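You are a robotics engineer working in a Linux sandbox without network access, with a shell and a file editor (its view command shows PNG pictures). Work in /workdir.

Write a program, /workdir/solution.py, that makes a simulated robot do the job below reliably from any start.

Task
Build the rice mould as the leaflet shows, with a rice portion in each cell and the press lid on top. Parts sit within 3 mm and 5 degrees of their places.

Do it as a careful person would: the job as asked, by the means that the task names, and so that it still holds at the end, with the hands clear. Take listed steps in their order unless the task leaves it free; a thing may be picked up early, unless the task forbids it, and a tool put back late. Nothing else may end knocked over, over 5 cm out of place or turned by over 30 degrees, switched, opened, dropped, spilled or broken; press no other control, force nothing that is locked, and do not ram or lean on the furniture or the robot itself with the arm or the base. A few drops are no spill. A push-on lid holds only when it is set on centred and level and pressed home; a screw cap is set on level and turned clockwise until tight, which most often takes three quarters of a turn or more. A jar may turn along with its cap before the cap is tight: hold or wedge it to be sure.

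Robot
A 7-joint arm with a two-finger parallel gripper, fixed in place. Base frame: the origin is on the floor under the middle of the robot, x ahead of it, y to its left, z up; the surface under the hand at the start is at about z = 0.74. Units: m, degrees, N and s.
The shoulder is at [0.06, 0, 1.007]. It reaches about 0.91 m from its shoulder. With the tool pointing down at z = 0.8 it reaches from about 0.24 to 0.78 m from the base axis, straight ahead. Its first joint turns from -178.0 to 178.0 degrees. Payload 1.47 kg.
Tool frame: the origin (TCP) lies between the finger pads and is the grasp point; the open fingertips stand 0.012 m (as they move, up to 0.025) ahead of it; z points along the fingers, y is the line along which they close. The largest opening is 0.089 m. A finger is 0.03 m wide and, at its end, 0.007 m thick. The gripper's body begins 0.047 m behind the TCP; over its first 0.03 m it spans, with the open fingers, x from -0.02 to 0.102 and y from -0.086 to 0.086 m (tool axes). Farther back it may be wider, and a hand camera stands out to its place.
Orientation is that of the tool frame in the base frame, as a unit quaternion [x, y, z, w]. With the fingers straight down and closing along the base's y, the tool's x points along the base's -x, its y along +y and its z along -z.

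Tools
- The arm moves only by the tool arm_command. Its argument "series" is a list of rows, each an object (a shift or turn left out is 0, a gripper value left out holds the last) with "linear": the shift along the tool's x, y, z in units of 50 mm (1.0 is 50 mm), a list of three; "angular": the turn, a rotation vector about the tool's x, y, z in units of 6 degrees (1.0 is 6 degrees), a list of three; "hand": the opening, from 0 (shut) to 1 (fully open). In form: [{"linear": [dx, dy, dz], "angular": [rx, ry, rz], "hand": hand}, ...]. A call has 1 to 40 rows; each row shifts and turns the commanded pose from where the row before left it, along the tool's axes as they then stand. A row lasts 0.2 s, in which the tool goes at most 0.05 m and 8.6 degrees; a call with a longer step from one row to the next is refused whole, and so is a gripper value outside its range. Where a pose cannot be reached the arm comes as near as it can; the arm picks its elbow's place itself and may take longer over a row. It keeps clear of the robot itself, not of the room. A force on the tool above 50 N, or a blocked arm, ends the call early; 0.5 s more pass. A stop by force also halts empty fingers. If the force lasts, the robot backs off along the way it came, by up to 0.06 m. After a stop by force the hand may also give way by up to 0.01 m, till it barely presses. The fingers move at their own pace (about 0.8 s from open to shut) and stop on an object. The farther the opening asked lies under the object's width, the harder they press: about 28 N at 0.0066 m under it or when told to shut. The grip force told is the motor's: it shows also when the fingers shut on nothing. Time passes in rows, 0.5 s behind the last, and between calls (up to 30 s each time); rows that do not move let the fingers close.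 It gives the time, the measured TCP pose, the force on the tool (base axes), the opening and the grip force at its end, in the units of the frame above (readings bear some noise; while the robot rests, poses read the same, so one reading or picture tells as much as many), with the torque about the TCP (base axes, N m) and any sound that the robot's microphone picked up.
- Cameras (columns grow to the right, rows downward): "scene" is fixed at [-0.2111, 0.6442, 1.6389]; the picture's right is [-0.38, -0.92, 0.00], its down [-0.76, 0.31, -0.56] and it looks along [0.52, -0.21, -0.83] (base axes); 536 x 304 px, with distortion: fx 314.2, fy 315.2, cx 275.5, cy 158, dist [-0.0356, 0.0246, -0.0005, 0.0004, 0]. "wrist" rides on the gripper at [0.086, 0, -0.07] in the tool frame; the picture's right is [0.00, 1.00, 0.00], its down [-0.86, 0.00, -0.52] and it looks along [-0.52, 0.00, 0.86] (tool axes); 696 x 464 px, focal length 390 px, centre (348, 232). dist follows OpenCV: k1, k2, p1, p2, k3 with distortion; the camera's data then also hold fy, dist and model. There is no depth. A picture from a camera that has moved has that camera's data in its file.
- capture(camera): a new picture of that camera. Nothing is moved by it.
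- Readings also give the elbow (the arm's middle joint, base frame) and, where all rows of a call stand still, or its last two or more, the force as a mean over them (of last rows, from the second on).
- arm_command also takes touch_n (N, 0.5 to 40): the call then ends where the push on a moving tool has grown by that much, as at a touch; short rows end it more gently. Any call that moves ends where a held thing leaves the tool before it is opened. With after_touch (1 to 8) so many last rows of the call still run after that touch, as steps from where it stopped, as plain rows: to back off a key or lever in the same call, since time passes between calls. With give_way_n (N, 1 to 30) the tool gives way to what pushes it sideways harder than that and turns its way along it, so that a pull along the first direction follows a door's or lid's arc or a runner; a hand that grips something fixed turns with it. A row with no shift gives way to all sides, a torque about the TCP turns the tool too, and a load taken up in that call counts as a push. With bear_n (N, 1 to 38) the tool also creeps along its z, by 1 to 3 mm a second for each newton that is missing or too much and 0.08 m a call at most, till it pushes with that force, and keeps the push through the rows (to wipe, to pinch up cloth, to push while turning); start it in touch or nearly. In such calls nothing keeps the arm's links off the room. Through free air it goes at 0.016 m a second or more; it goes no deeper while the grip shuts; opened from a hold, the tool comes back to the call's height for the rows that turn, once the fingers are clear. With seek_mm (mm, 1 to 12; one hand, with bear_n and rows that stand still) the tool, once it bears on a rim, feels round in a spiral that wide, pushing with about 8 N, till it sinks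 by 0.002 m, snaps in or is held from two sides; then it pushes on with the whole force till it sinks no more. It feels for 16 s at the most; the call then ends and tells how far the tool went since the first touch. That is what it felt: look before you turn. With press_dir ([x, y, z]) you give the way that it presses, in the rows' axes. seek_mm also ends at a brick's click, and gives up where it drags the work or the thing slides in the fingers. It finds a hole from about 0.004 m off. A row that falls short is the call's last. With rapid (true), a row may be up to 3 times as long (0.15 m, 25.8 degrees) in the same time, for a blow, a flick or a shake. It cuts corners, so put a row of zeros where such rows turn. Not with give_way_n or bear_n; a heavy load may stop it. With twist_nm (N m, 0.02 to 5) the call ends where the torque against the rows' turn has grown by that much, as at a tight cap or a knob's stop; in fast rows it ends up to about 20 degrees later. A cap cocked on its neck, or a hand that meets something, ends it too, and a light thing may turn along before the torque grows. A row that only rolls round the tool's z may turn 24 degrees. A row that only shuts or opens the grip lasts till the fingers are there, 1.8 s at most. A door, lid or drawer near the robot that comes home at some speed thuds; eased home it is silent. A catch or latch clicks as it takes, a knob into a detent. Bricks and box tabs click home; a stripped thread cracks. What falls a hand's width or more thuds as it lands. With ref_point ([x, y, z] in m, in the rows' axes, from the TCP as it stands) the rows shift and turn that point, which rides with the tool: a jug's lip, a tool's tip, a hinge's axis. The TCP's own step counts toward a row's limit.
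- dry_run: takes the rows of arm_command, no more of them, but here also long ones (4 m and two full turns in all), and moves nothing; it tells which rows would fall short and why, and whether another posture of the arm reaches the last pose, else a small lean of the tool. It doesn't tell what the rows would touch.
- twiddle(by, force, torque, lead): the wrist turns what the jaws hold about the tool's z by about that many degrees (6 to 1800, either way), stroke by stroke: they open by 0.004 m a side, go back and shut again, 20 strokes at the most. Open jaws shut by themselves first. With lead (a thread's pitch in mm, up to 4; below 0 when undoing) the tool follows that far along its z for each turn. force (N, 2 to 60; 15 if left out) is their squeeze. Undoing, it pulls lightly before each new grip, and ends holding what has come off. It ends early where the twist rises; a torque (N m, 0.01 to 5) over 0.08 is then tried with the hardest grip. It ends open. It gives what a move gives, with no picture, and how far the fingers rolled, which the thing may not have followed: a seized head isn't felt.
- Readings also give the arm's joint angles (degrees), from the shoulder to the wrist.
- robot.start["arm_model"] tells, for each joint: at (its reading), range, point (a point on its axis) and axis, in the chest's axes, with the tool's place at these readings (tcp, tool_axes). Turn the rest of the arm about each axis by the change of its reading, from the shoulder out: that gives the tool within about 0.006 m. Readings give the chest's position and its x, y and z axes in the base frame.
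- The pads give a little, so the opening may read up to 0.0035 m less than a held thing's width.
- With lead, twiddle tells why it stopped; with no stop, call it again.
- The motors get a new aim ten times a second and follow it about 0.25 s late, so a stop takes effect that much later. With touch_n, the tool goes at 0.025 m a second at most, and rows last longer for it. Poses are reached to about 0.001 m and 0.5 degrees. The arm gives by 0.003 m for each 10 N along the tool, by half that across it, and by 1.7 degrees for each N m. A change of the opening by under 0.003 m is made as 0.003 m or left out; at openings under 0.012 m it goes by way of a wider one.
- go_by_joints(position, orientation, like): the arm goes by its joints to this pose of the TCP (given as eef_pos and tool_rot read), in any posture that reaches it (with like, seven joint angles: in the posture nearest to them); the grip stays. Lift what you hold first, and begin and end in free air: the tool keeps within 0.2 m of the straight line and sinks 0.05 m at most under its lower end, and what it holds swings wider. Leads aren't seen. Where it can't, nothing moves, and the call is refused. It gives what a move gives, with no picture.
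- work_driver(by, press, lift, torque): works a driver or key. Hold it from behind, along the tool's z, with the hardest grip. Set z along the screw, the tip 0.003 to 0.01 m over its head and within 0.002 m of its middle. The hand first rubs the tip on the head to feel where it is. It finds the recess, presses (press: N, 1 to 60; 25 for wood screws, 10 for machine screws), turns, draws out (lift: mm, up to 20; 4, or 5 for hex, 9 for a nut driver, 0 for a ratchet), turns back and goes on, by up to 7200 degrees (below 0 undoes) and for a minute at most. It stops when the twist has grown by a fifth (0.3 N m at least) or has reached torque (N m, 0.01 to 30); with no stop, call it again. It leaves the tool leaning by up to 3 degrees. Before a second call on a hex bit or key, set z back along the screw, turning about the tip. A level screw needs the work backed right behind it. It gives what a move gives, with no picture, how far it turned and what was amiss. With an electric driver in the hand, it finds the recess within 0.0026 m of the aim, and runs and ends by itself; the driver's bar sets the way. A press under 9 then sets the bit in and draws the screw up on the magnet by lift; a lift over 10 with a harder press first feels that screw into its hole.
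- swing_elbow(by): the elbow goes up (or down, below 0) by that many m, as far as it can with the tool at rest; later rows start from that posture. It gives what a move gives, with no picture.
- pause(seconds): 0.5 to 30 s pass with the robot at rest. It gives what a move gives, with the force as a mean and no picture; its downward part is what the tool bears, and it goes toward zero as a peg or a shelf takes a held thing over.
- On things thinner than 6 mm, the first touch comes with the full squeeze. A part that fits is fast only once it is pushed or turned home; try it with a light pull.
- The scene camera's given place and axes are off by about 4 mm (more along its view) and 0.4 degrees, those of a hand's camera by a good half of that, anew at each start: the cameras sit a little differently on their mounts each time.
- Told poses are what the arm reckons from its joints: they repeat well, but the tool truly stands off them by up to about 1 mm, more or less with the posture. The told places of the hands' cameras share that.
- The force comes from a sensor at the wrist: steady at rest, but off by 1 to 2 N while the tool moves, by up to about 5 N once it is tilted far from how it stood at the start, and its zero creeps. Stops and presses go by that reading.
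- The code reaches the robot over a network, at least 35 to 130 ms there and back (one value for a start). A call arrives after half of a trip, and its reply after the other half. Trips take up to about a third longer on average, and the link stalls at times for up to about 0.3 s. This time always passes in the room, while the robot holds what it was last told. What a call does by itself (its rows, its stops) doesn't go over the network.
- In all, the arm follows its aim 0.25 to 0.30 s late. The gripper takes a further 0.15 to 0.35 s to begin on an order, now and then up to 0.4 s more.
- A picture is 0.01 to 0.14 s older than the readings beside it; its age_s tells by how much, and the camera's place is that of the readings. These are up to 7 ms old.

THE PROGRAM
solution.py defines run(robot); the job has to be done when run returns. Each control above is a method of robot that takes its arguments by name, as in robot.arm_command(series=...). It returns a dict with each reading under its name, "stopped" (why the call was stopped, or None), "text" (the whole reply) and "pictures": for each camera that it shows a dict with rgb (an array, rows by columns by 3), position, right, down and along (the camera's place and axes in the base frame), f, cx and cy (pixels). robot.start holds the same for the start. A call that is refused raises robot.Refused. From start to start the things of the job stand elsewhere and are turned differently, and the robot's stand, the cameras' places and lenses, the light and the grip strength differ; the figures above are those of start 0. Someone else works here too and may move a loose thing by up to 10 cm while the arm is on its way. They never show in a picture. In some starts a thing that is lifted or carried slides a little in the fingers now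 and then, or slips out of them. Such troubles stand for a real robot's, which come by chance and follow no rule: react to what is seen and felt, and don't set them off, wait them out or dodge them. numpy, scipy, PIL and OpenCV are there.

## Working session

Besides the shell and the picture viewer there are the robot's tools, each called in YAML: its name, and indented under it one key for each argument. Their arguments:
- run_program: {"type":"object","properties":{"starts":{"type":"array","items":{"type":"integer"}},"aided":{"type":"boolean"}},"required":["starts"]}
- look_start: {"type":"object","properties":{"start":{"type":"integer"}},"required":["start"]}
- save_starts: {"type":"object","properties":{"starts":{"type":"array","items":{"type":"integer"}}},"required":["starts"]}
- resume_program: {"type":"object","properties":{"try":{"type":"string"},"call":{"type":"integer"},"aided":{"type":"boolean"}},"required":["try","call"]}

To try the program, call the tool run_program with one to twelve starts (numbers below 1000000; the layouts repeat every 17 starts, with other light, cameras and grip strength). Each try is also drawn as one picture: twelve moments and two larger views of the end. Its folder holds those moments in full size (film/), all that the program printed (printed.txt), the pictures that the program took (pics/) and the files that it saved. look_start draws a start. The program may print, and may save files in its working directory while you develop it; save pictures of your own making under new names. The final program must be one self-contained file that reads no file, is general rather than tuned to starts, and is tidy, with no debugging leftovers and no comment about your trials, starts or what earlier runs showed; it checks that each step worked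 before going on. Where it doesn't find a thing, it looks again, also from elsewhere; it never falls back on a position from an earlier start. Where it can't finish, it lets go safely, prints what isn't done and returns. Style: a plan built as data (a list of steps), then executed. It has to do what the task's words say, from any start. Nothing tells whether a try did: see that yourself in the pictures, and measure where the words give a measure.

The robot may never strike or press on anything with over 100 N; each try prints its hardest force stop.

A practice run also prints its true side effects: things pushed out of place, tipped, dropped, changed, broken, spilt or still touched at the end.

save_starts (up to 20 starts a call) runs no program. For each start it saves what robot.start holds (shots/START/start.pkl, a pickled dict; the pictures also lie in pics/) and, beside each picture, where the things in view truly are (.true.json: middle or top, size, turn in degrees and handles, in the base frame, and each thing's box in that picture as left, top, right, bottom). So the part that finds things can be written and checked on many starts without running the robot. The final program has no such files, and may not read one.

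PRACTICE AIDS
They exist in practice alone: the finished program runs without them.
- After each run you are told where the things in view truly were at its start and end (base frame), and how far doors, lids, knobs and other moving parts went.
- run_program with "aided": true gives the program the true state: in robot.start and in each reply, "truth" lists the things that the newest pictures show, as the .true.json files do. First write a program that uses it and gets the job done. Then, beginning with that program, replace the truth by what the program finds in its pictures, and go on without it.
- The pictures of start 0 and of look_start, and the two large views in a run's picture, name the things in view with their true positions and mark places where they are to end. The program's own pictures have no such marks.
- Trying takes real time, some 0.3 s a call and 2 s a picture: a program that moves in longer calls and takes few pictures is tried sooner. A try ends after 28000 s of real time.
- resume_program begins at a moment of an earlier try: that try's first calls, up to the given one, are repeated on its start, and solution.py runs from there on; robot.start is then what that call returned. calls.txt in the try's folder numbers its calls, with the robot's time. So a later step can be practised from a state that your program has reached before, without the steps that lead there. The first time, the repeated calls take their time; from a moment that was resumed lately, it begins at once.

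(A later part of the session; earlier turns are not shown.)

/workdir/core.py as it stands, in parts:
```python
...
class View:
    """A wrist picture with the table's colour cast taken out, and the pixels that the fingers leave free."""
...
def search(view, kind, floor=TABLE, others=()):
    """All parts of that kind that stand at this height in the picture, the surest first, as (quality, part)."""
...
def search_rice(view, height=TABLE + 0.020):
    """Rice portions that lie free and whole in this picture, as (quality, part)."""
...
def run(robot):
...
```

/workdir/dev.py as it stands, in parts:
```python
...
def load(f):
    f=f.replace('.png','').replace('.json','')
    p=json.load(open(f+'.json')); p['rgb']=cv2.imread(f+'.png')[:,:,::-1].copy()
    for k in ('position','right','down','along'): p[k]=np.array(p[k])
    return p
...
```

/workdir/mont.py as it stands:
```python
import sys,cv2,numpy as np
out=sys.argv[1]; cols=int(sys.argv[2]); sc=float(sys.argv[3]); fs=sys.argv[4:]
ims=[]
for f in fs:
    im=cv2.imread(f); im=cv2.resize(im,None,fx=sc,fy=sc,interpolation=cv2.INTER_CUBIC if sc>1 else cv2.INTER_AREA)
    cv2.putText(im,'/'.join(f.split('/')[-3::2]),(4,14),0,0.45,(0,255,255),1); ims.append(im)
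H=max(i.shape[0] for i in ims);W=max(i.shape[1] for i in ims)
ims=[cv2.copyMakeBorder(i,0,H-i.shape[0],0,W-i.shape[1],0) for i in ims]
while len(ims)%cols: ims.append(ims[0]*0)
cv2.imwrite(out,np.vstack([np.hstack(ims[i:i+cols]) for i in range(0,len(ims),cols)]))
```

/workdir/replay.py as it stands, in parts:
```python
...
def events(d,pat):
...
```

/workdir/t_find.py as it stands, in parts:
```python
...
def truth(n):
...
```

run_program:
  starts: [36,37,38,39,40,41,42,43,44,45,46,47]
  aided: true

```text
start 36: the program ran to its end; ended at 463 s after 317 calls; force stops 0; side effects: none; picture: runs/016_start36/film.png
truly, at the start (base frame, m): mould base middle [0.534, -0.006, 0.753], turned -73.0 degrees; slotted wall middle [0.775, 0.32, 0.765], turned -91.0 degrees; slotted wall middle [0.66, 0.345, 0.765], turned 85.0 degrees; divider middle [0.561, 0.385, 0.772], turned -101.0 degrees; divider middle [0.554, 0.35, 0.772], turned -101.0 degrees; divider middle [0.547, 0.315, 0.772], turned -101.0 degrees; divider middle [0.54, 0.279, 0.772], turned -101.0 degrees; divider middle [0.533, 0.244, 0.772], turned -101.0 degrees; divider middle [0.526, 0.209, 0.772], turned -101.0 degrees; rice portion middle [0.538, -0.263, 0.76], turned -114.0 degrees; rice portion middle [0.51, -0.327, 0.76], turned -114.0 degrees; rice portion middle [0.481, -0.391, 0.76], turned -114.0 degrees; rice portion middle [0.599, -0.328, 0.76], turned -114.0 degrees; rice portion middle [0.57, -0.392, 0.76], turned -114.0 degrees; press lid middle [0.75, 0.013, 0.764], turned -103.0 degrees; red tray middle [0.547, -0.344, 0.745], turned -114.0 degrees
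truly, at the end (base frame, m): mould base middle [0.534, -0.006, 0.753], turned -73.0 degrees; slotted wall middle [0.501, -0.016, 0.781], turned 107.0 degrees; slotted wall middle [0.567, 0.004, 0.781], turned -73.0 degrees; divider middle [0.568, -0.116, 0.786], turned -73.0 degrees; press lid middle [0.535, -0.005, 0.824], turned 107.0 degrees; divider rack middle [0.543, 0.294, 0.751], turned -100.0 degrees; red tray middle [0.547, -0.344, 0.745], turned -114.0 degrees; mould leaflet middle [0.965, 0.108, 0.873], turned -93.0 degrees

start 37: the program ran to its end; ended at 442 s after 313 calls; force stops 0; side effects: none; picture: runs/016_start37/film.png
truly, at the start (base frame, m): mould base middle [0.493, -0.064, 0.753], turned 10.0 degrees; slotted wall middle [0.716, 0.339, 0.765], turned -90.0 degrees; slotted wall middle [0.615, 0.339, 0.765], turned 74.0 degrees; divider middle [0.457, 0.39, 0.772], turned -77.0 degrees; divider middle [0.466, 0.355, 0.772], turned -77.0 degrees; divider middle [0.474, 0.32, 0.772], turned -77.0 degrees; divider middle [0.482, 0.285, 0.772], turned -77.0 degrees; divider middle [0.491, 0.25, 0.772], turned -77.0 degrees; divider middle [0.499, 0.215, 0.772], turned -77.0 degrees; rice portion middle [0.537, -0.236, 0.76], turned -91.0 degrees; rice portion middle [0.536, -0.306, 0.76], turned -91.0 degrees; rice portion middle [0.535, -0.376, 0.76], turned -91.0 degrees; rice portion middle [0.618, -0.272, 0.76], turned -91.0 degrees; rice portion middle [0.617, -0.342, 0.76], turned -91.0 degrees; press lid middle [0.585, 0.105, 0.764], turned -10.0 degrees; divider rack middle [0.478, 0.302, 0.751], turned -77.0 degrees
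truly, at the end (base frame, m): mould base middle [0.493, -0.064, 0.753], turned 10.0 degrees; slotted wall middle [0.499, -0.098, 0.781], turned -170.0 degrees; slotted wall middle [0.487, -0.03, 0.781], turned 9.0 degrees; press lid middle [0.494, -0.065, 0.824], turned 10.0 degrees; red tray middle [0.577, -0.307, 0.745], turned -91.0 degrees

start 38: the program ran to its end; ended at 479 s after 321 calls; force stops 0; side effects: none; picture: runs/016_start38/film.png
truly, at the start (base frame, m): mould base middle [0.433, 0.116, 0.753], turned 175.0 degrees; slotted wall middle [0.683, 0.365, 0.765], turned -113.0 degrees; slotted wall middle [0.575, 0.341, 0.765], turned 91.0 degrees; divider middle [0.495, 0.478, 0.772], turned -109.0 degrees; divider middle [0.483, 0.444, 0.772], turned -109.0 degrees; divider middle [0.471, 0.41, 0.772], turned -109.0 degrees; divider middle [0.46, 0.376, 0.772], turned -109.0 degrees; divider middle [0.448, 0.342, 0.772], turned -109.0 degrees; divider middle [0.436, 0.308, 0.772], turned -109.0 degrees; rice portion middle [0.538, -0.165, 0.76], turned -86.0 degrees; rice portion middle [0.543, -0.234, 0.76], turned -86.0 degrees; rice portion middle [0.548, -0.304, 0.76], turned -86.0 degrees; rice portion middle [0.622, -0.193, 0.76], turned -86.0 degrees; rice portion middle [0.627, -0.263, 0.76], turned -86.0 degrees; press lid middle [0.682, 0.059, 0.764], turned -79.0 degrees; red tray middle [0.584, -0.231, 0.745], turned -86.0 degrees
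truly, at the end (base frame, m): mould base middle [0.433, 0.116, 0.753], turned 175.0 degrees; slotted wall middle [0.43, 0.081, 0.781], turned 175.0 degrees; slotted wall middle [0.436, 0.15, 0.781], turned -5.0 degrees; press lid middle [0.433, 0.117, 0.824], turned 175.0 degrees; divider rack middle [0.465, 0.392, 0.751], turned -110.0 degrees

start 39: the program ran to its end; ended at 454 s after 322 calls; force stops 0; side effects: none; picture: runs/016_start39/film.png
truly, at the start (base frame, m): mould base middle [0.46, 0.059, 0.753], turned -94.0 degrees; slotted wall middle [0.593, 0.335, 0.765], turned -87.0 degrees; slotted wall middle [0.659, 0.336, 0.765], turned 76.0 degrees; divider middle [0.348, 0.458, 0.772], turned -82.0 degrees; divider middle [0.353, 0.422, 0.772], turned -82.0 degrees; divider middle [0.358, 0.386, 0.772], turned -82.0 degrees; divider middle [0.363, 0.351, 0.772], turned -82.0 degrees; divider middle [0.368, 0.315, 0.772], turned -82.0 degrees; divider middle [0.373, 0.279, 0.772], turned -82.0 degrees; rice portion middle [0.389, -0.196, 0.76], turned -87.0 degrees; rice portion middle [0.393, -0.266, 0.76], turned -87.0 degrees; rice portion middle [0.396, -0.336, 0.76], turned -87.0 degrees; rice portion middle [0.473, -0.227, 0.76], turned -87.0 degrees; rice portion middle [0.476, -0.297, 0.76], turned -87.0 degrees; press lid middle [0.616, -0.055, 0.764], turned -79.0 degrees; red tray middle [0.434, -0.264, 0.745], turned -87.0 degrees
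truly, at the end (base frame, m): mould base middle [0.46, 0.059, 0.753], turned -94.0 degrees; slotted wall middle [0.495, 0.056, 0.781], turned -94.0 degrees; slotted wall middle [0.426, 0.061, 0.781], turned 86.0 degrees; press lid middle [0.46, 0.059, 0.824], turned 86.0 degrees; divider rack middle [0.361, 0.363, 0.751], turned -83.0 degrees; red tray middle [0.434, -0.264, 0.745], turned -87.0 degrees; mould leaflet middle [0.879, -0.043, 0.873], turned -83.0 degrees

start 40: the program ran to its end; ended at 316 s after 141 calls; force stops 0; side effects: none; picture: runs/016_start40/film.png
truly, at the start (base frame, m): mould base middle [0.534, 0.026, 0.753], turned -22.0 degrees; slotted wall middle [0.853, 0.356, 0.765], turned -112.0 degrees; slotted wall middle [0.735, 0.375, 0.765], turned 89.0 degrees; divider middle [0.602, 0.425, 0.772], turned -127.0 degrees; divider middle [0.58, 0.396, 0.772], turned -127.0 degrees; divider middle [0.559, 0.367, 0.772], turned -127.0 degrees; divider middle [0.538, 0.338, 0.772], turned -127.0 degrees; divider middle [0.516, 0.309, 0.772], turned -127.0 degrees; divider middle [0.495, 0.28, 0.772], turned -127.0 degrees; rice portion middle [0.667, -0.174, 0.76], turned -110.0 degrees; rice portion middle [0.642, -0.24, 0.76], turned -110.0 degrees; rice portion middle [0.618, -0.305, 0.76], turned -110.0 degrees; rice portion middle [0.731, -0.235, 0.76], turned -110.0 degrees; rice portion middle [0.707, -0.301, 0.76], turned -110.0 degrees; press lid middle [0.785, 0.081, 0.764], turned -82.0 degrees; red tray middle [0.681, -0.254, 0.745], turned -110.0 degrees
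truly, at the end (base frame, m): mould base middle [0.534, 0.026, 0.753], turned -22.0 degrees; slotted wall middle [0.853, 0.356, 0.765], turned -112.0 degrees; slotted wall middle [0.735, 0.375, 0.765], turned 89.0 degrees; divider middle [0.602, 0.425, 0.772], turned -127.0 degrees; divider middle [0.58, 0.396, 0.772], turned -127.0 degrees; divider middle [0.559, 0.367, 0.772], turned -127.0 degrees; divider middle [0.538, 0.338, 0.772], turned -127.0 degrees; divider middle [0.516, 0.309, 0.772], turned -127.0 degrees; divider middle [0.495, 0.28, 0.772], turned -127.0 degrees; rice portion middle [0.667, -0.174, 0.76], turned -110.0 degrees; rice portion middle [0.642, -0.24, 0.76], turned -110.0 degrees; rice portion middle [0.618, -0.305, 0.76], turned -110.0 degrees; rice portion middle [0.731, -0.235, 0.76], turned -110.0 degrees; rice portion middle [0.707, -0.301, 0.76], turned -110.0 degrees; press lid middle [0.785, 0.081, 0.764], turned -82.0 degrees

start 41: the program ran to its end; ended at 461 s after 318 calls; force stops 0; side effects: none; picture: runs/016_start41/film.png
truly, at the start (base frame, m): mould base middle [0.59, 0.057, 0.753], turned 12.0 degrees; slotted wall middle [0.632, 0.408, 0.765], turned -84.0 degrees; slotted wall middle [0.587, 0.359, 0.765], turned 92.0 degrees; divider middle [0.509, 0.46, 0.772], turned -107.0 degrees; divider middle [0.498, 0.425, 0.772], turned -107.0 degrees; divider middle [0.488, 0.391, 0.772], turned -107.0 degrees; divider middle [0.477, 0.356, 0.772], turned -107.0 degrees; divider middle [0.466, 0.322, 0.772], turned -107.0 degrees; divider middle [0.455, 0.288, 0.772], turned -107.0 degrees; rice portion middle [0.516, -0.163, 0.76], turned -63.0 degrees; rice portion middle [0.547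, -0.226, 0.76], turned -63.0 degrees; rice portion middle [0.578, -0.289, 0.76], turned -63.0 degrees; rice portion middle [0.605, -0.158, 0.76], turned -63.0 degrees; rice portion middle [0.636, -0.221, 0.76], turned -63.0 degrees; press lid middle [0.723, 0.342, 0.764], turned 84.0 degrees; red tray middle [0.584, -0.208, 0.745], turned -63.0 degrees
truly, at the end (base frame, m): mould base middle [0.59, 0.057, 0.753], turned 12.0 degrees; slotted wall middle [0.597, 0.02, 0.781], turned -168.0 degrees; slotted wall middle [0.582, 0.091, 0.781], turned 12.0 degrees; press lid middle [0.59, 0.057, 0.824], turned 12.0 degrees; red tray middle [0.584, -0.208, 0.745], turned -63.0 degrees; mould leaflet middle [0.916, 0.017, 0.873], turned -92.0 degrees; divider rack middle [0.481, 0.371, 0.751], turned -107.0 degrees

start 42: the program ran to its end; ended at 486 s after 334 calls; force stops 0; side effects: none; picture: runs/016_start42/film.png
truly, at the start (base frame, m): mould base middle [0.392, -0.055, 0.753], turned 65.0 degrees; slotted wall middle [0.625, 0.248, 0.765], turned -93.0 degrees; slotted wall middle [0.582, 0.275, 0.765], turned 90.0 degrees; divider middle [0.435, 0.326, 0.772], turned -88.0 degrees; divider middle [0.437, 0.29, 0.772], turned -88.0 degrees; divider middle [0.438, 0.254, 0.772], turned -88.0 degrees; divider middle [0.439, 0.218, 0.772], turned -88.0 degrees; divider middle [0.441, 0.182, 0.772], turned -88.0 degrees; divider middle [0.442, 0.146, 0.772], turned -88.0 degrees; rice portion middle [0.415, -0.308, 0.76], turned -103.0 degrees; rice portion middle [0.399, -0.377, 0.76], turned -103.0 degrees; rice portion middle [0.382, -0.445, 0.76], turned -103.0 degrees; rice portion middle [0.486, -0.362, 0.76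], turned -103.0 degrees; rice portion middle [0.47, -0.43, 0.76], turned -103.0 degrees; press lid middle [0.608, -0.087, 0.764], turned -107.0 degrees; red tray middle [0.438, -0.386, 0.745], turned -103.0 degrees
truly, at the end (base frame, m): mould base middle [0.392, -0.055, 0.753], turned 65.0 degrees; slotted wall middle [0.423, -0.07, 0.781], turned -115.0 degrees; slotted wall middle [0.36, -0.04, 0.781], turned 65.0 degrees; divider middle [0.441, 0.05, 0.786], turned -115.0 degrees; press lid middle [0.392, -0.055, 0.824], turned -114.0 degrees; divider rack middle [0.439, 0.234, 0.751], turned -87.0 degrees; red tray middle [0.438, -0.386, 0.745], turned -103.0 degrees

start 43: the program ran to its end; ended at 644 s after 429 calls; force stops 0; side effects: none; picture: runs/016_start43/film.png
truly, at the start (base frame, m): mould base middle [0.671, -0.049, 0.753], turned -100.0 degrees; slotted wall middle [0.893, 0.226, 0.765], turned -88.0 degrees; slotted wall middle [0.811, 0.294, 0.765], turned 68.0 degrees; divider middle [0.662, 0.341, 0.772], turned -96.0 degrees; divider middle [0.659, 0.305, 0.772], turned -96.0 degrees; divider middle [0.655, 0.269, 0.772], turned -96.0 degrees; divider middle [0.651, 0.234, 0.772], turned -96.0 degrees; divider middle [0.647, 0.198, 0.772], turned -96.0 degrees; divider middle [0.644, 0.162, 0.772], turned -96.0 degrees; rice portion middle [0.545, -0.293, 0.76], turned -87.0 degrees; rice portion middle [0.548, -0.363, 0.76], turned -87.0 degrees; rice portion middle [0.552, -0.433, 0.76], turned -87.0 degrees; rice portion middle [0.628, -0.324, 0.76], turned -87.0 degrees; rice portion middle [0.632, -0.394, 0.76], turned -87.0 degrees; press lid middle [0.86, -0.074, 0.764], turned -95.0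 degrees; divider rack middle [0.653, 0.251, 0.751], turned -96.0 degrees
truly, at the end (base frame, m): mould base middle [0.671, -0.049, 0.753], turned -100.0 degrees; slotted wall middle [0.706, -0.056, 0.781], turned -100.0 degrees; slotted wall middle [0.637, -0.043, 0.781], turned 80.0 degrees; divider middle [0.684, 0.019, 0.786], turned -101.0 degrees; divider middle [0.659, -0.116, 0.786], turned -100.0 degrees; divider middle [0.676, -0.027, 0.786], turned -100.0 degrees; divider middle [0.668, -0.072, 0.786], turned -100.0 degrees; divider middle [0.693, 0.064, 0.786], turned -100.0 degrees; divider middle [0.65, -0.162, 0.786], turned -101.0 degrees; rice portion middle [0.654, -0.14, 0.782], turned -100.0 degrees; rice portion middle [0.662, -0.094, 0.782], turned -100.0 degrees; rice portion middle [0.677, -0.004, 0.782], turned -100.0 degrees; rice portion middle [0.672, -0.049, 0.782], turned -100.0 degrees; rice portion middle [0.688, 0.041, 0.782], turned -100.0 degrees; press lid middle [0.899, -0.077, 0.764], turned -93.0 degrees; divider rack middle [0.653, 0.251, 0.751], turned -96.0 degrees

start 44: the program ran to its end; ended at 455 s after 320 calls; force stops 0; side effects: none; picture: runs/016_start44/film.png
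truly, at the start (base frame, m): mould base middle [0.526, -0.09, 0.753], turned -50.0 degrees; slotted wall middle [0.766, 0.162, 0.765], turned -93.0 degrees; slotted wall middle [0.718, 0.193, 0.765], turned 88.0 degrees; divider middle [0.512, 0.285, 0.772], turned -61.0 degrees; divider middle [0.53, 0.253, 0.772], turned -61.0 degrees; divider middle [0.548, 0.222, 0.772], turned -61.0 degrees; divider middle [0.565, 0.19, 0.772], turned -61.0 degrees; divider middle [0.583, 0.159, 0.772], turned -61.0 degrees; divider middle [0.601, 0.128, 0.772], turned -61.0 degrees; rice portion middle [0.555, -0.38, 0.76], turned -74.0 degrees; rice portion middle [0.575, -0.448, 0.76], turned -74.0 degrees; rice portion middle [0.594, -0.515, 0.76], turned -74.0 degrees; rice portion middle [0.644, -0.391, 0.76], turned -74.0 degrees; rice portion middle [0.663, -0.458, 0.76], turned -74.0 degrees; press lid middle [0.815, -0.126, 0.764], turned -101.0 degrees; red tray middle [0.614, -0.436, 0.745], turned -74.0 degrees
truly, at the end (base frame, m): mould base middle [0.526, -0.09, 0.753], turned -50.0 degrees; slotted wall middle [0.5, -0.113, 0.781], turned 130.0 degrees; slotted wall middle [0.553, -0.069, 0.781], turned -50.0 degrees; divider middle [0.452, -0.003, 0.786], turned -50.0 degrees; press lid middle [0.527, -0.091, 0.824], turned 130.0 degrees; divider rack middle [0.555, 0.208, 0.751], turned -61.0 degrees; red tray middle [0.614, -0.436, 0.745], turned -74.0 degrees

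start 45: the program ran to its end; ended at 463 s after 320 calls; force stops 0; side effects: none; picture: runs/016_start45/film.png
truly, at the start (base frame, m): mould base middle [0.487, -0.025, 0.753], turned -175.0 degrees; slotted wall middle [0.708, 0.245, 0.765], turned -85.0 degrees; slotted wall middle [0.654, 0.198, 0.765], turned 85.0 degrees; divider middle [0.554, 0.3, 0.772], turned -107.0 degrees; divider middle [0.544, 0.266, 0.772], turned -107.0 degrees; divider middle [0.533, 0.231, 0.772], turned -107.0 degrees; divider middle [0.523, 0.197, 0.772], turned -107.0 degrees; divider middle [0.513, 0.162, 0.772], turned -107.0 degrees; divider middle [0.503, 0.128, 0.772], turned -107.0 degrees; rice portion middle [0.588, -0.328, 0.76], turned -92.0 degrees; rice portion middle [0.586, -0.398, 0.76], turned -92.0 degrees; rice portion middle [0.584, -0.468, 0.76], turned -92.0 degrees; rice portion middle [0.669, -0.365, 0.76], turned -92.0 degrees; rice portion middle [0.667, -0.435, 0.76], turned -92.0 degrees; press lid middle [0.751, -0.095, 0.764], turned -111.0 degrees; divider rack middle [0.528, 0.214, 0.751], turned -107.0 degrees
truly, at the end (base frame, m): mould base middle [0.487, -0.025, 0.753], turned -175.0 degrees; slotted wall middle [0.49, -0.059, 0.781], turned -175.0 degrees; slotted wall middle [0.484, 0.01, 0.781], turned 5.0 degrees; divider middle [0.373, -0.035, 0.786], turned -175.0 degrees; press lid middle [0.487, -0.025, 0.824], turned -175.0 degrees; divider rack middle [0.528, 0.213, 0.751], turned -106.0 degrees; red tray middle [0.627, -0.399, 0.745], turned -92.0 degrees

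start 46: the program ran to its end; ended at 454 s after 317 calls; force stops 0; side effects: none; picture: runs/016_start46/film.png
truly, at the start (base frame, m): mould base middle [0.513, 0.063, 0.753], turned -95.0 degrees; slotted wall middle [0.637, 0.331, 0.765], turned -97.0 degrees; slotted wall middle [0.585, 0.365, 0.765], turned 90.0 degrees; divider middle [0.396, 0.43, 0.772], turned -57.0 degrees; divider middle [0.416, 0.4, 0.772], turned -57.0 degrees; divider middle [0.436, 0.37, 0.772], turned -57.0 degrees; divider middle [0.456, 0.34, 0.772], turned -57.0 degrees; divider middle [0.476, 0.31, 0.772], turned -57.0 degrees; divider middle [0.495, 0.28, 0.772], turned -57.0 degrees; rice portion middle [0.463, -0.183, 0.76], turned -83.0 degrees; rice portion middle [0.472, -0.252, 0.76], turned -83.0 degrees; rice portion middle [0.481, -0.322, 0.76], turned -83.0 degrees; rice portion middle [0.548, -0.207, 0.76], turned -83.0 degrees; rice portion middle [0.557, -0.276, 0.76], turned -83.0 degrees; press lid middle [0.71, -0.03, 0.764], turned 90.0 degrees; divider rack middle [0.446, 0.355, 0.751], turned -57.0 degrees
truly, at the end (base frame, m): mould base middle [0.513, 0.063, 0.753], turned -95.0 degrees; slotted wall middle [0.547, 0.06, 0.781], turned -95.0 degrees; slotted wall middle [0.478, 0.065, 0.781], turned 85.0 degrees; divider middle [0.504, -0.052, 0.786], turned -94.0 degrees; press lid middle [0.513, 0.063, 0.824], turned -95.0 degrees; mould leaflet middle [0.877, 0.087, 0.873], turned -89.0 degrees; divider rack middle [0.446, 0.355, 0.751], turned -56.0 degrees; red tray middle [0.512, -0.247, 0.745], turned -83.0 degrees

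start 47: the program ran to its end; ended at 445 s after 314 calls; force stops 0; side effects: none; picture: runs/016_start47/film.png
truly, at the start (base frame, m): mould base middle [0.585, 0.058, 0.753], turned -92.0 degrees; slotted wall middle [0.738, 0.395, 0.765], turned -61.0 degrees; slotted wall middle [0.627, 0.375, 0.765], turned 85.0 degrees; divider middle [0.512, 0.432, 0.772], turned -79.0 degrees; divider middle [0.518, 0.396, 0.772], turned -79.0 degrees; divider middle [0.525, 0.361, 0.772], turned -79.0 degrees; divider middle [0.532, 0.325, 0.772], turned -79.0 degrees; divider middle [0.538, 0.29, 0.772], turned -79.0 degrees; divider middle [0.545, 0.255, 0.772], turned -79.0 degrees; rice portion middle [0.494, -0.222, 0.76], turned -81.0 degrees; rice portion middle [0.505, -0.291, 0.76], turned -81.0 degrees; rice portion middle [0.515, -0.36, 0.76], turned -81.0 degrees; rice portion middle [0.581, -0.244, 0.76], turned -81.0 degrees; rice portion middle [0.591, -0.313, 0.76], turned -81.0 degrees; press lid middle [0.739, 0.005, 0.764], turned -100.0 degrees; divider rack middle [0.528, 0.343, 0.751], turned -79.0 degrees
truly, at the end (base frame, m): mould base middle [0.585, 0.058, 0.753], turned -92.0 degrees; slotted wall middle [0.619, 0.056, 0.781], turned -92.0 degrees; slotted wall middle [0.55, 0.059, 0.781], turned 88.0 degrees; divider middle [0.58, -0.058, 0.786], turned -92.0 degrees; press lid middle [0.585, 0.059, 0.824], turned -92.0 degrees; divider rack middle [0.529, 0.342, 0.751], turned -80.0 degrees; mould leaflet middle [0.979, 0.006, 0.873], turned -90.0 degrees; red tray middle [0.545, -0.285, 0.745], turned -81.0 degrees
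```

```bash
cd /workdir && cat > tr.sh <<'E'
for d in runs/$1_start*; do echo "--- $d"; grep -E "TROUBLE|LOST|REFUSED|STOPPED|Not done|stray|ledge|in rack|SOUND|Error|flat" $d/printed.txt | cut -c1-190 | head -${2:-14}; done
E
sh tr.sh 016; for d in runs/016_start*; do grep -A16 "== press lid" $d/printed.txt | grep -E "check|placed" | cut -c8-90 | paste - -; done
```

```text
--- runs/016_start36
--- runs/016_start37
--- runs/016_start38
 418.8 TROUBLE the lid is not in the fingers
 418.8 LOST lid [683.04 58.13 790.66 | -0.13 0.13 100.55]
--- runs/016_start39
 300.6 SWING REFUSED
 304.9 TROUBLE the rice is not where it was
--- runs/016_start40
  43.9 survey {'wall': [1.0, (0.43, 'flat wall')], 'rack': [0.91], 'rice': [0.95, 0.95, 0.88, 0.87, 0.64], 'lid': [1.0]}
  43.9 grasp flat_wall r 0.370 0 0 0 0.01 0.05
  43.9   ledge base [143.00 -0.00 12.00 | -0.00 -0.00 -90.00]
  81.0 survey {'wall': [1.0, (0.46, 'flat wall'), (0.43, 'flat wall')]}
  81.0 TROUBLE the wall is not where it was
  81.0 grasp flat_wall r 0.479 0 0 0 0.01 0.05
  81.0   ledge base [143.00 -0.00 12.00 | -0.00 -0.00 -90.00]
 117.3 survey {'wall': [1.0, (0.43, 'flat wall')]}
 117.3 TROUBLE the wall is not where it was
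 117.3 grasp flat_wall r 0.370 0 0 0 0.01 0.05
 117.3   ledge base [143.00 -0.00 12.00 | -0.00 -0.00 -90.00]
 154.4 survey {'wall': [1.0, (0.46, 'flat wall'), (0.43, 'flat wall')]}
 154.4 TROUBLE the wall is not where it was
 154.4 grasp flat_wall r 0.478 0 0 0 0.01 0.05
--- runs/016_start41
--- runs/016_start42
 344.0 TROUBLE the rice is not where it was
--- runs/016_start43
 107.7 SWING REFUSED
 225.7 STOPPED stopped in row 1: the held thing left the tool; the commanded pose is now the measured one [0.655, 0.2691, 0.8219] 0.0
 225.7 TROUBLE a move was stopped: stopped in row 1: the held thing left the tool; th
 225.7 LOST divider [655.02 269.57 822.50 | 0.00 -0.35 174.04]
 249.8   in rack 3 of 3
 486.8 TROUBLE the lid does not sit in the fingers as it should
 488.7 TROUBLE the lid does not sit in the fingers as it should
 529.9 TROUBLE the lid does not sit in the fingers as it should
 532.0 TROUBLE the lid does not sit in the fingers as it should
 575.6 TROUBLE the lid does not sit in the fingers as it should
 577.6 TROUBLE the lid does not sit in the fingers as it should
 622.3 TROUBLE the lid does not sit in the fingers as it should
Not done: press lid
--- runs/016_start44
--- runs/016_start45
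--- runs/016_start46
--- runs/016_start47
  check 1.00 [-0.16 -0.75 -0.41 | -0.16 -0.11 0.06]	  placed T(0.0 -1.4 0.0 yaw -0 tilt 0)
  check 1.00 [0.46 0.74 -0.34 | -0.18 -0.18 -0.01]	  placed T(-0.3 0.0 0.0 yaw 0 tilt 0)
  check 1.00 [-0.97 0.34 0.07 | -0.22 -0.10 0.02]	  placed T(0.0 0.1 0.0 yaw 0 tilt 0)
  check 1.00 [0.65 0.88 -0.14 | -0.18 0.08 -0.26]	  placed T(0.8 1.8 0.0 yaw 0 tilt 1)
  check 0.97 [-0.92 1.06 -0.43 | -0.17 -0.17 0.41]	  placed T(-1.0 0.2 0.0 yaw 1 tilt 0)
  check 1.00 [-0.54 -0.69 -0.03 | -0.16 0.04 -0.13]	  placed T(-1.6 -1.9 0.0 yaw -0 tilt 0)
  check 0.98 [-0.67 1.19 -0.26 | -0.13 -0.09 0.08]	  placed T(-0.8 1.1 -0.0 yaw -0 tilt 0)
  check 1.00 [0.95 0.20 -0.04 | -0.19 0.14 -0.03]	  placed T(0.2 -0.7 -0.0 yaw -0 tilt 0)
  check 0.93 [1.12 1.70 -1.02 | -0.16 0.10 -0.11]	  placed T(2.3 0.5 0.0 yaw 0 tilt 0)
```

```bash
cd /workdir && grep -A14 "== press lid" runs/016_start43/printed.txt | cut -c1-170; head -8 runs/016_start40/printed.txt | cut -c1-200; ls runs/016_start40/pics/*wrist.png | head -20 | tr '\n' ' '; python3 mont.py v/a.png 4 0.6 $(ls runs/016_start40/pics/*wrist.png | sed -n 6,17p); cat > t_lid.py <<'E'
import numpy as np,cv2,core as C,dev,replay,subprocess
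fs=[]
for l,p,cor,g in replay.events(f'runs/016_start43',r'inhand 0.022'):
    print(l,p); fs.append(p)
subprocess.run(['python3','mont.py','v/lid.png','2','1']+fs[:4:2])
E
python3 t_lid.py
```

```text
 466.5 == press lid
 466.5 grasp lid r 0.808 0 0 -25 0.021 0.022
 472.1   confirm 0.94 2 [4.27 3.55 0.00 | 0.00 0.00 -0.18] T(0.6 1.5 0.0 yaw -0 tilt 0)
 477.8   grip 0.0272 24.2 [-2.4, -0.3, 3.2] [-0.64 -0.60 -2.36 | -0.16 -0.23 -0.06]
 486.8   inhand 0.022 24.7 T(0.1 -0.2 -11.3 yaw -0 tilt 1)
 486.8   hold quality 0.55
press lid: the lid does not sit in the fingers as it should
 486.8 TROUBLE the lid does not sit in the fingers as it should
 488.7   inhand 0.022 24.2 T(0.1 -0.2 -11.3 yaw -0 tilt 1)
 488.7   hold quality 0.55
press lid: the lid does not sit in the fingers as it should
 488.7 TROUBLE the lid does not sit in the fingers as it should
 508.6 survey {'lid': [1.0]}
 508.6 grasp lid r 0.813 0 0 -25 0.021 0.022
 515.7   confirm 0.92 2 [2.14 1.05 0.00 | 0.00 0.00 0.02] T(-0.4 1.4 0.0 yaw -0 tilt 0)
   0.0 == find the base
   4.5 survey {'base': [1.0]}
  21.4 cal [0.97 1.63 -3.88 | 0.21 -0.22 0.11] [534.30 26.17 766.00 | 0.00 0.00 157.89]
  21.4 == find the parts
  43.9 survey {'wall': [1.0, (0.43, 'flat wall')], 'rack': [0.91], 'rice': [0.95, 0.95, 0.88, 0.87, 0.64], 'lid': [1.0]}
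  43.9 == wall 1
  43.9 grasp wall r 0.351 0 0 35 0.033 0.012
  43.9 grasp flat_wall r 0.370 0 0 0 0.01 0.05
runs/016_start40/pics/000_wrist.png runs/016_start40/pics/003_wrist.png runs/016_start40/pics/007_wrist.png runs/016_start40/pics/011_wrist.png runs/016_start40/pics/015_wrist.png runs/016_start40/pics/018_wrist.png runs/016_start40/pics/022_wrist.png runs/016_start40/pics/026_wrist.png runs/016_start40/pics/031_wrist.png runs/016_start40/pics/036_wrist.png runs/016_start40/pics/040_wrist.png runs/016_start40/pics/044_wrist.png runs/016_start40/pics/048_wrist.png runs/016_start40/pics/053_wrist.png runs/016_start40/pics/058_wrist.png runs/016_start40/pics/062_wrist.png runs/016_start40/pics/066_wrist.png runs/016_start40/pics/070_wrist.png runs/016_start40/pics/075_wrist.png runs/016_start40/pics/079_wrist.png  486.8   inhand 0.022 24.7 T(0.1 -0.2 -11.3 yaw -0 tilt 1) runs/016_start43/pics/378_wrist.png
 488.7   inhand 0.022 24.2 T(0.1 -0.2 -11.3 yaw -0 tilt 1) runs/016_start43/pics/381_wrist.png
 529.9   inhand 0.022 24.5 T(-0.9 -0.7 -10.9 yaw 1 tilt 1) runs/016_start43/pics/407_wrist.png
 532.0   inhand 0.022 24.1 T(-0.9 -0.6 -10.9 yaw 1 tilt 1) runs/016_start43/pics/410_wrist.png
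 575.6   inhand 0.0223 23.8 T(-1.2 0.1 -10.9 yaw -0 tilt 2) runs/016_start43/pics/435_wrist.png
 577.6   inhand 0.0223 24.1 T(-1.2 0.1 -10.9 yaw -0 tilt 2) runs/016_start43/pics/438_wrist.png
 622.3   inhand 0.0223 23.9 T(-0.6 0.9 -12.7 yaw 1 tilt 5) runs/016_start43/pics/464_wrist.png
```

View /workdir/v/a.png

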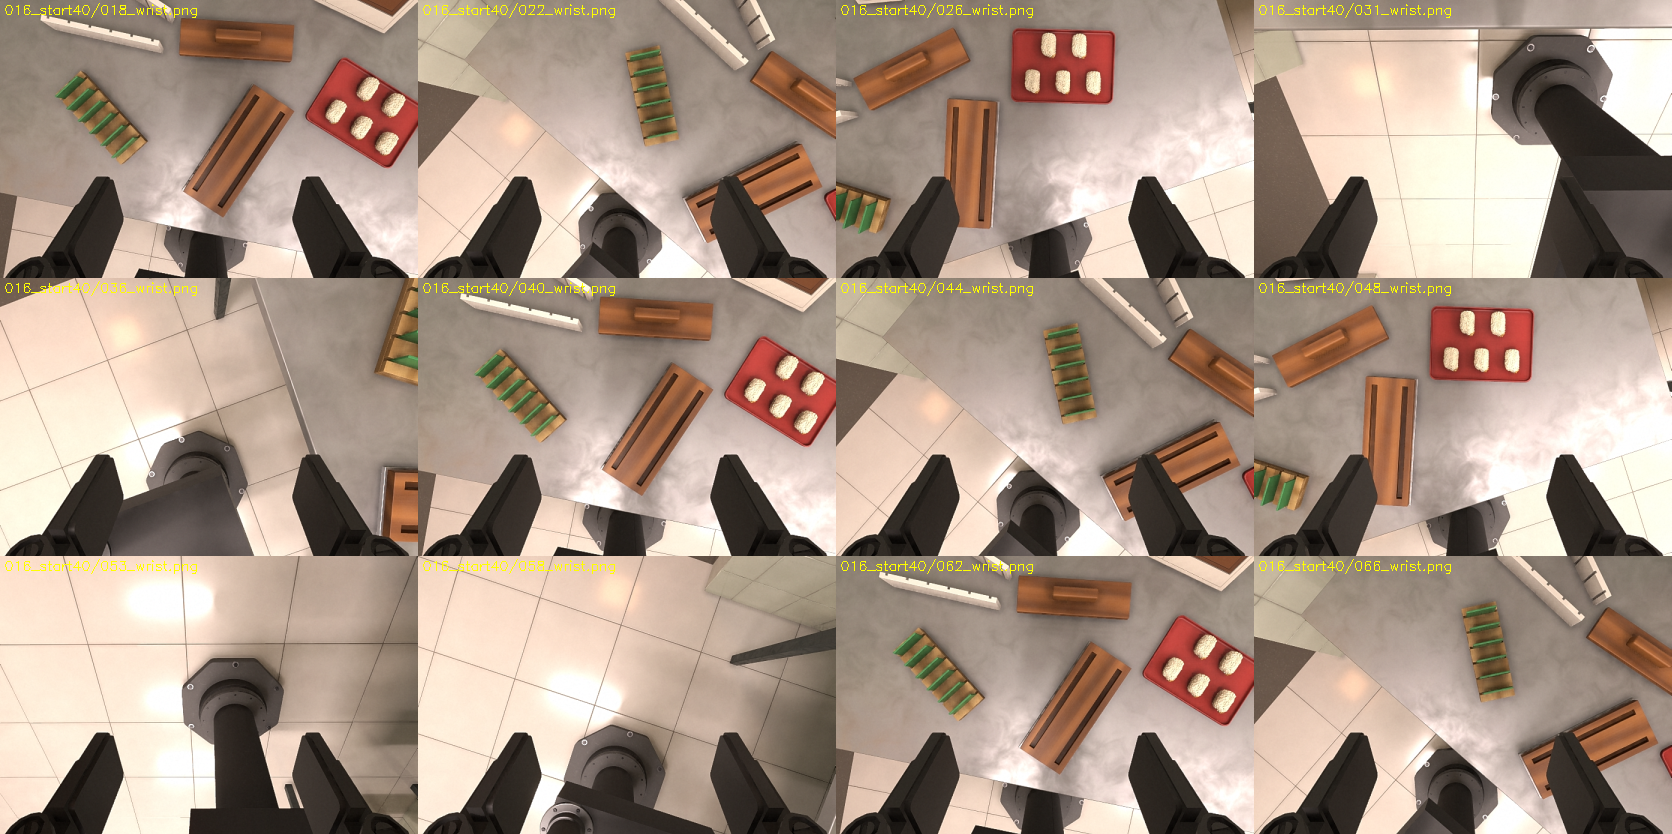

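View /workdir/v/lid.png

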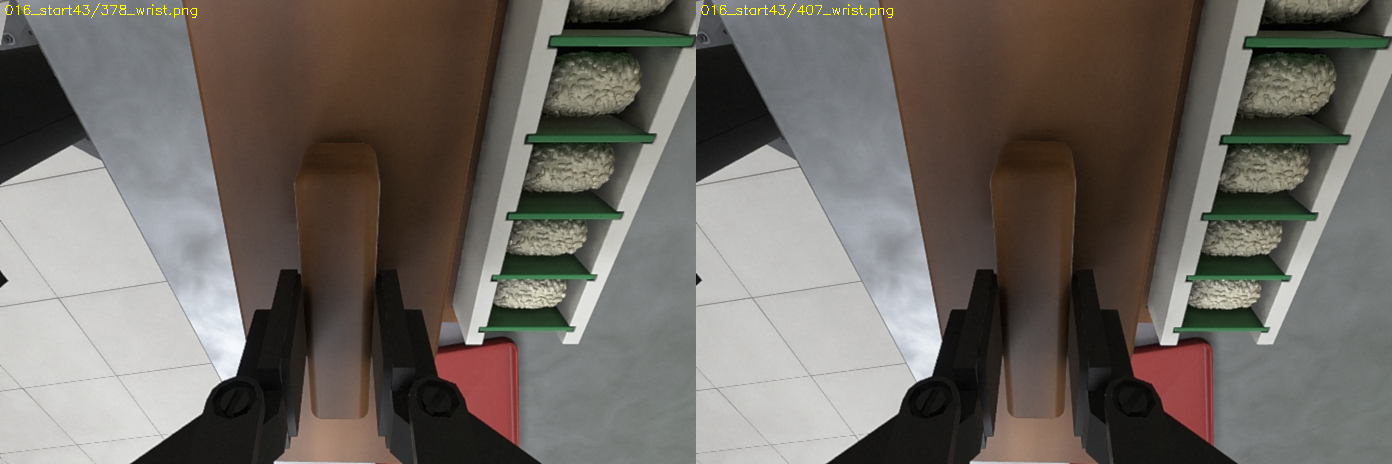

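```bash
cd /workdir && cat t_find.py; cat t_plan.py
```

```text
import sys,glob,json,time,numpy as np,cv2
import core as C, dev
NAMES={'mould base':'base','slotted wall':'wall','press lid':'lid','rice portion':'rice','divider':'divider'}
def truth(n):
    out=[]
    T=json.load(open(f'shots/{n%17}/pics/000_scene.true.json'))['things']
    for t in T:
        k=NAMES.get(t['name'])
        if k: out.append((k,np.array(t['centre']),t['yaw']+(90 if k in('rice','divider') else 0)))
    d=[t for t in out if t[0]=='divider']
    out.append(('rack',np.mean([t[1] for t in d],0),d[0][2]-90))
    return out
if __name__=='__main__':
  ims=[]
  for f in sys.argv[1:]:
    n=int(f.split('start')[1].split('/')[0]); tr=truth(n)
    v=C.View(dev.load(f),np.eye(4),0.0888); s=f[5:]+' '; parts=[]
    t0=time.time()
    for kind in ('base','rack','lid','wall','rice'):
        found=C.search_rice(v) if kind=='rice' else C.search(v,kind)
        for q,p in found:
            parts.append(p)
            c=[t for t in tr if t[0]==kind]; t=min(c,key=lambda t:np.linalg.norm(t[1][:2]-p.frame[:2,3]))
            e=np.linalg.norm(t[1][:2]-p.frame[:2,3])*1000; a=C.wrap(C.yaw_of(p.frame)-t[2],360 if kind=='wall' else 180)
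            s+=f'{kind}{"!!!" if e>8 or abs(a)>(10 if kind=="rice" else 3) else ""}({q:.2f},{e:.0f},{a:.0f}) '
        for t in tr:
            if t[0]==kind and not any(np.linalg.norm(t[1][:2]-p.frame[:2,3])<0.02 for q,p in found):
                p=C.Part(kind,C.level(*t[1][:2],C.TABLE+C.SIZE[kind][2],t[2]))
                sh=v.shows(C.box_corners(*p.boxes()[0])).mean()
                if sh>0.7: s+=f'MISS-{kind}({sh:.1f}) '
    print(s,f'{time.time()-t0:.1f}s'); ims.append(dev.draw(v,parts,sc=0.6))
  cv2.imwrite('v/a.png',dev.tile(ims,4))
import pickle,time,sys
from core import *
import core
from t_find import truth
class R: pass
def bench(n):
    r=R(); r.start=pickle.load(open(f'shots/{n}/start.pkl','rb')); b=Bench(r)
    for k,c,yaw in truth(n):
        z={'divider':0.792,'rice':0.777,'lid':0.76}.get(k,TABLE+SIZE[k][2]); p=Part(k,level(c[0],c[1],z,yaw))
        if k=='base': b.base=p
        else: b.loose.append(p)
    return b
if __name__=='__main__':
  for n in range(17):
    b=bench(n); out=[]
    core.note=lambda *a: out.append(a[1:7]) if any(a[3:6]) else None
    t0=time.time()
    for kind in ('wall','divider','rice','lid'):
        for i,p in enumerate(sorted([p for p in b.loose if p.kind==kind],key=lambda p:b.joints.radius(p.frame[:3,3]))):
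            if not choose_grasp(b,p,[p],[(i,b.base.frame@place_of(kind,i)@level(0,0,0,t)) for t in ((0,) if kind=='wall' else (0,180))]): out.append(('NOWAY',kind))
            b.loose.remove(p); b.built[kind,i]=place_of(kind,i)
    print(n,'%.1fs'%(time.time()-t0),' '.join(' '.join(map(str,o))+';' for o in out))
```

```bash
cd /workdir && cat > t_false.py <<'E'
import sys,glob,json,numpy as np,core as C,dev
from t_find import truth
from multiprocessing import Pool
def one(f):
    n=int(f.split('start')[1].split('/')[0]); tr=truth(n); p=dev.load(f)
    if p['position'][2]<1.10: return []
    v=C.View(p,np.eye(4),0.0888); out=[]
    for kind in ('base','rack','lid','wall','flat wall','rice'):
        for q,pt in (C.search_rice(v) if kind=='rice' else C.search(v,kind)):
            c=[t for t in tr if t[0]==kind]
            e=min([np.linalg.norm(t[1][:2]-pt.frame[:2,3])*1000 for t in c],default=999)
            near=min(tr,key=lambda t:np.linalg.norm(t[1][:2]-pt.frame[:2,3]))
            if e>12: out.append(f'{f[5:]} {kind} q {q:.2f} at {pt.frame[:2,3].round(2)} nearest {near[0]} {np.linalg.norm(near[1][:2]-pt.frame[:2,3]):.2f} base {np.linalg.norm(tr[0][1][:2]-pt.frame[:2,3]):.2f}')
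    return out
if __name__=='__main__':
    fs=[]
    for d in sorted(glob.glob('runs/01[56]_start*')):
        a=sorted(glob.glob(d+'/pics/*_wrist.png'))[1:]
        a=[f for f in a if json.load(open(f[:-3]+'json'))['position'][2]>1.10]
        fs+=a[:18]
    print(len(fs))
    for o in Pool(2).imap(one,fs):
        for l in o: print(l)
E
time python3 t_false.py > /tmp/false.txt; head -1 /tmp/false.txt; grep -v " rice q" /tmp/false.txt | head -60; grep " rice q" /tmp/false.txt | awk '$NF>0.13' | head -20
```

```text
Still running in the background as job /tmp/bash_jobs.1000/c4f52bb927c2 (pid 4191).
```

```bash
cd /workdir && top -bn1 | head -12; cat /tmp/false.txt | head
```

```text
top - 04:06:04 up  2:16,  0 users,  load average: 3.38, 3.09, 2.21
Tasks: 85 total, 3 running, 82 sleep, 0 d-sleep, 0 stopped, 0 zombie
%Cpu(s):100.0 us,  0.0 sy,  0.0 ni,  0.0 id,  0.0 wa,  0.0 hi,  0.0 si,  0.0 st 
MiB Mem :   3984.7 total,   3247.5 free,    533.6 used,    435.0 buff/cache     
MiB Swap:      0.0 total,      0.0 free,      0.0 used.   3451.2 avail Mem 

  PID USER      PR  NI    VIRT    RES    SHR S  %CPU  %MEM     TIME+ COMMAND
 4197 agent     20   0  586740  97740  27344 R 119.6   2.4   9:43.11 python3.13
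 4198 agent     20   0  603592 114568  27336 R  71.8   2.8   9:39.87 python3.13
  444 root      20   0    5544   1160   1044 S   4.8   0.0   0:01.58 memfd:sea+
    1 root      10 -10   66112  13860   9968 S   0.0   0.3   0:49.80 process_a+
    2 root      20   0       0      0      0 S   0.0   0.0   0:00.00 kthreadd
140
```

```bash
cat /tmp/bash_jobs.1000/c4f52bb927c2/stdout /tmp/bash_jobs.1000/c4f52bb927c2/stderr | cut -c1-150
```

```text
140
140
015_start32/pics/022_wrist.png flat wall q 0.55 at [0.2 0.5] nearest divider 0.41 base 0.67
015_start32/pics/373_wrist.png flat wall q 0.55 at [0.2 0.5] nearest divider 0.41 base 0.67
015_start32/pics/391_wrist.png flat wall q 0.52 at [0.93 0.14] nearest wall 0.19 base 0.38
015_start32/pics/396_wrist.png lid q 0.69 at [0.56 0.26] nearest divider 0.00 base 0.31
015_start32/pics/415_wrist.png flat wall q 0.56 at [0.2 0.5] nearest divider 0.41 base 0.67
015_start33/pics/003_wrist.png flat wall q 0.60 at [ 0.25 -0.16] nearest base 0.27 base 0.27
015_start33/pics/019_wrist.png flat wall q 0.61 at [ 0.25 -0.16] nearest base 0.27 base 0.27
015_start33/pics/403_wrist.png flat wall q 0.66 at [ 0.25 -0.19] nearest base 0.29 base 0.29
015_start33/pics/406_wrist.png flat wall q 0.47 at [ 0.88 -0.08] nearest lid 0.14 base 0.39
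015_start33/pics/409_wrist.png flat wall q 0.65 at [ 0.88 -0.08] nearest lid 0.14 base 0.39
015_start34/pics/003_wrist.png flat wall q 0.58 at [0.72 0.51] nearest lid 0.19 base 0.42
015_start34/pics/018_wrist.png flat wall q 0.59 at [0.72 0.51] nearest lid 0.19 base 0.42
015_start34/pics/026_wrist.png lid q 0.56 at [0.35 0.29] nearest base 0.02 base 0.02
015_start34/pics/370_wrist.png rack q 0.70 at [0.15 0.61] nearest divider 0.00 base 0.36
015_start34/pics/370_wrist.png flat wall q 0.59 at [0.72 0.51] nearest lid 0.19 base 0.42
015_start34/pics/406_wrist.png lid q 0.66 at [0.17 0.58] nearest divider 0.00 base 0.32
015_start34/pics/425_wrist.png flat wall q 0.79 at [-0.07  0.48] nearest divider 0.24 base 0.45
015_start35/pics/022_wrist.png flat wall q 0.52 at [0.79 0.12] nearest lid 0.18 base 0.42
015_start35/pics/278_wrist.png flat wall q 0.63 at [ 0.79 -0.04] nearest lid 0.18 base 0.41
015_start35/pics/377_wrist.png rack q 0.49 at [0.48 0.31] nearest rack 0.07 base 0.30
015_start35/pics/380_wrist.png flat wall q 0.67 at [0.79 0.12] nearest lid 0.18 base 0.42
015_start35/pics/387_wrist.png flat wall q 0.70 at [0.79 0.13] nearest lid 0.18 base 0.42
015_start35/pics/391_wrist.png flat wall q 0.50 at [0.79 0.13] nearest lid 0.18 base 0.42
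015_start35/pics/416_wrist.png flat wall q 0.46 at [0.05 0.43] nearest divider 0.36 base 0.51
015_start35/pics/422_wrist.png flat wall q 0.57 at [-0.01  0.34] nearest divider 0.43 base 0.50
016_start36/pics/026_wrist.png flat wall q 0.58 at [0.88 0.03] nearest lid 0.13 base 0.35
016_start37/pics/022_wrist.png flat wall q 0.55 at [0.15 0.24] nearest divider 0.34 base 0.46
016_start37/pics/022_wrist.png flat wall q 0.49 at [0.88 0.03] nearest lid 0.30 base 0.39
016_start37/pics/025_wrist.png flat wall q 0.55 at [0.89 0.03] nearest lid 0.31 base 0.40
016_start38/pics/329_wrist.png lid q 1.00 at [0.66 0.13] nearest lid 0.07 base 0.23
016_start39/pics/026_wrist.png lid q 0.69 at [0.47 0.04] nearest base 0.02 base 0.02
016_start39/pics/026_wrist.png flat wall q 0.70 at [0.79 0.03] nearest lid 0.20 base 0.34
016_start39/pics/248_wrist.png flat wall q 0.56 at [ 0.16 -0.34] nearest rice 0.24 base 0.50
016_start40/pics/036_wrist.png flat wall q 0.50 at [-0.1   0.45] nearest divider 0.62 base 0.76
016_start40/pics/044_wrist.png flat wall q 0.47 at [0.2  0.34] nearest divider 0.31 base 0.46
016_start40/pics/058_wrist.png flat wall q 0.64 at [-0.25  0.54] nearest divider 0.79 base 0.94
016_start40/pics/079_wrist.png flat wall q 0.51 at [-0.1   0.45] nearest divider 0.62 base 0.76
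016_start41/pics/022_wrist.png lid q 0.73 at [0.61 0.05] nearest base 0.02 base 0.02
016_start41/pics/026_wrist.png flat wall q 0.68 at [0.84 0.1 ] nearest base 0.26 base 0.26
016_start42/pics/027_wrist.png lid q 0.48 at [ 0.37 -0.06] nearest base 0.02 base 0.02
016_start43/pics/393_wrist.png wall q 0.78 at [ 0.64 -0.04] nearest base 0.03 base 0.03
016_start43/pics/421_wrist.png lid q 1.00 at [ 0.88 -0.07] nearest lid 0.02 base 0.21
016_start43/pics/450_wrist.png lid q 1.00 at [ 0.89 -0.07] nearest lid 0.03 base 0.22
016_start43/pics/450_wrist.png wall q 0.66 at [ 0.64 -0.04] nearest base 0.03 base 0.03
016_start43/pics/475_wrist.png lid q 1.00 at [ 0.9  -0.07] nearest lid 0.04 base 0.23
016_start44/pics/026_wrist.png lid q 0.47 at [ 0.55 -0.09] nearest base 0.03 base 0.03
016_start44/pics/026_wrist.png flat wall q 0.49 at [ 0.19 -0.34] nearest rice 0.36 base 0.42
016_start46/pics/018_wrist.png flat wall q 0.73 at [0.8  0.16] nearest lid 0.21 base 0.30
016_start46/pics/025_wrist.png flat wall q 0.72 at [0.8  0.17] nearest lid 0.22 base 0.30
016_start47/pics/025_wrist.png flat wall q 0.59 at [0.9  0.09] nearest lid 0.18 base 0.32
015_start32/pics/268_wrist.png rice q 0.99 at [ 0.54 -0.31] nearest rice 0.05 base 0.26
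015_start33/pics/278_wrist.png rice q 0.98 at [ 0.52 -0.4 ] nearest rice 0.03 base 0.35
015_start33/pics/327_wrist.png rice q 0.98 at [ 0.59 -0.34] nearest rice 0.03 base 0.31
015_start35/pics/278_wrist.png rice q 0.94 at [ 0.55 -0.27] nearest rice 0.02 base 0.34
016_start41/pics/022_wrist.png rice q 0.58 at [0.87 0.18] nearest lid 0.22 base 0.31
016_start42/pics/275_wrist.png rice q 0.99 at [ 0.41 -0.42] nearest rice 0.03 base 0.37

real	11m58.525s
user	23m25.833s
sys	0m9.232s
```

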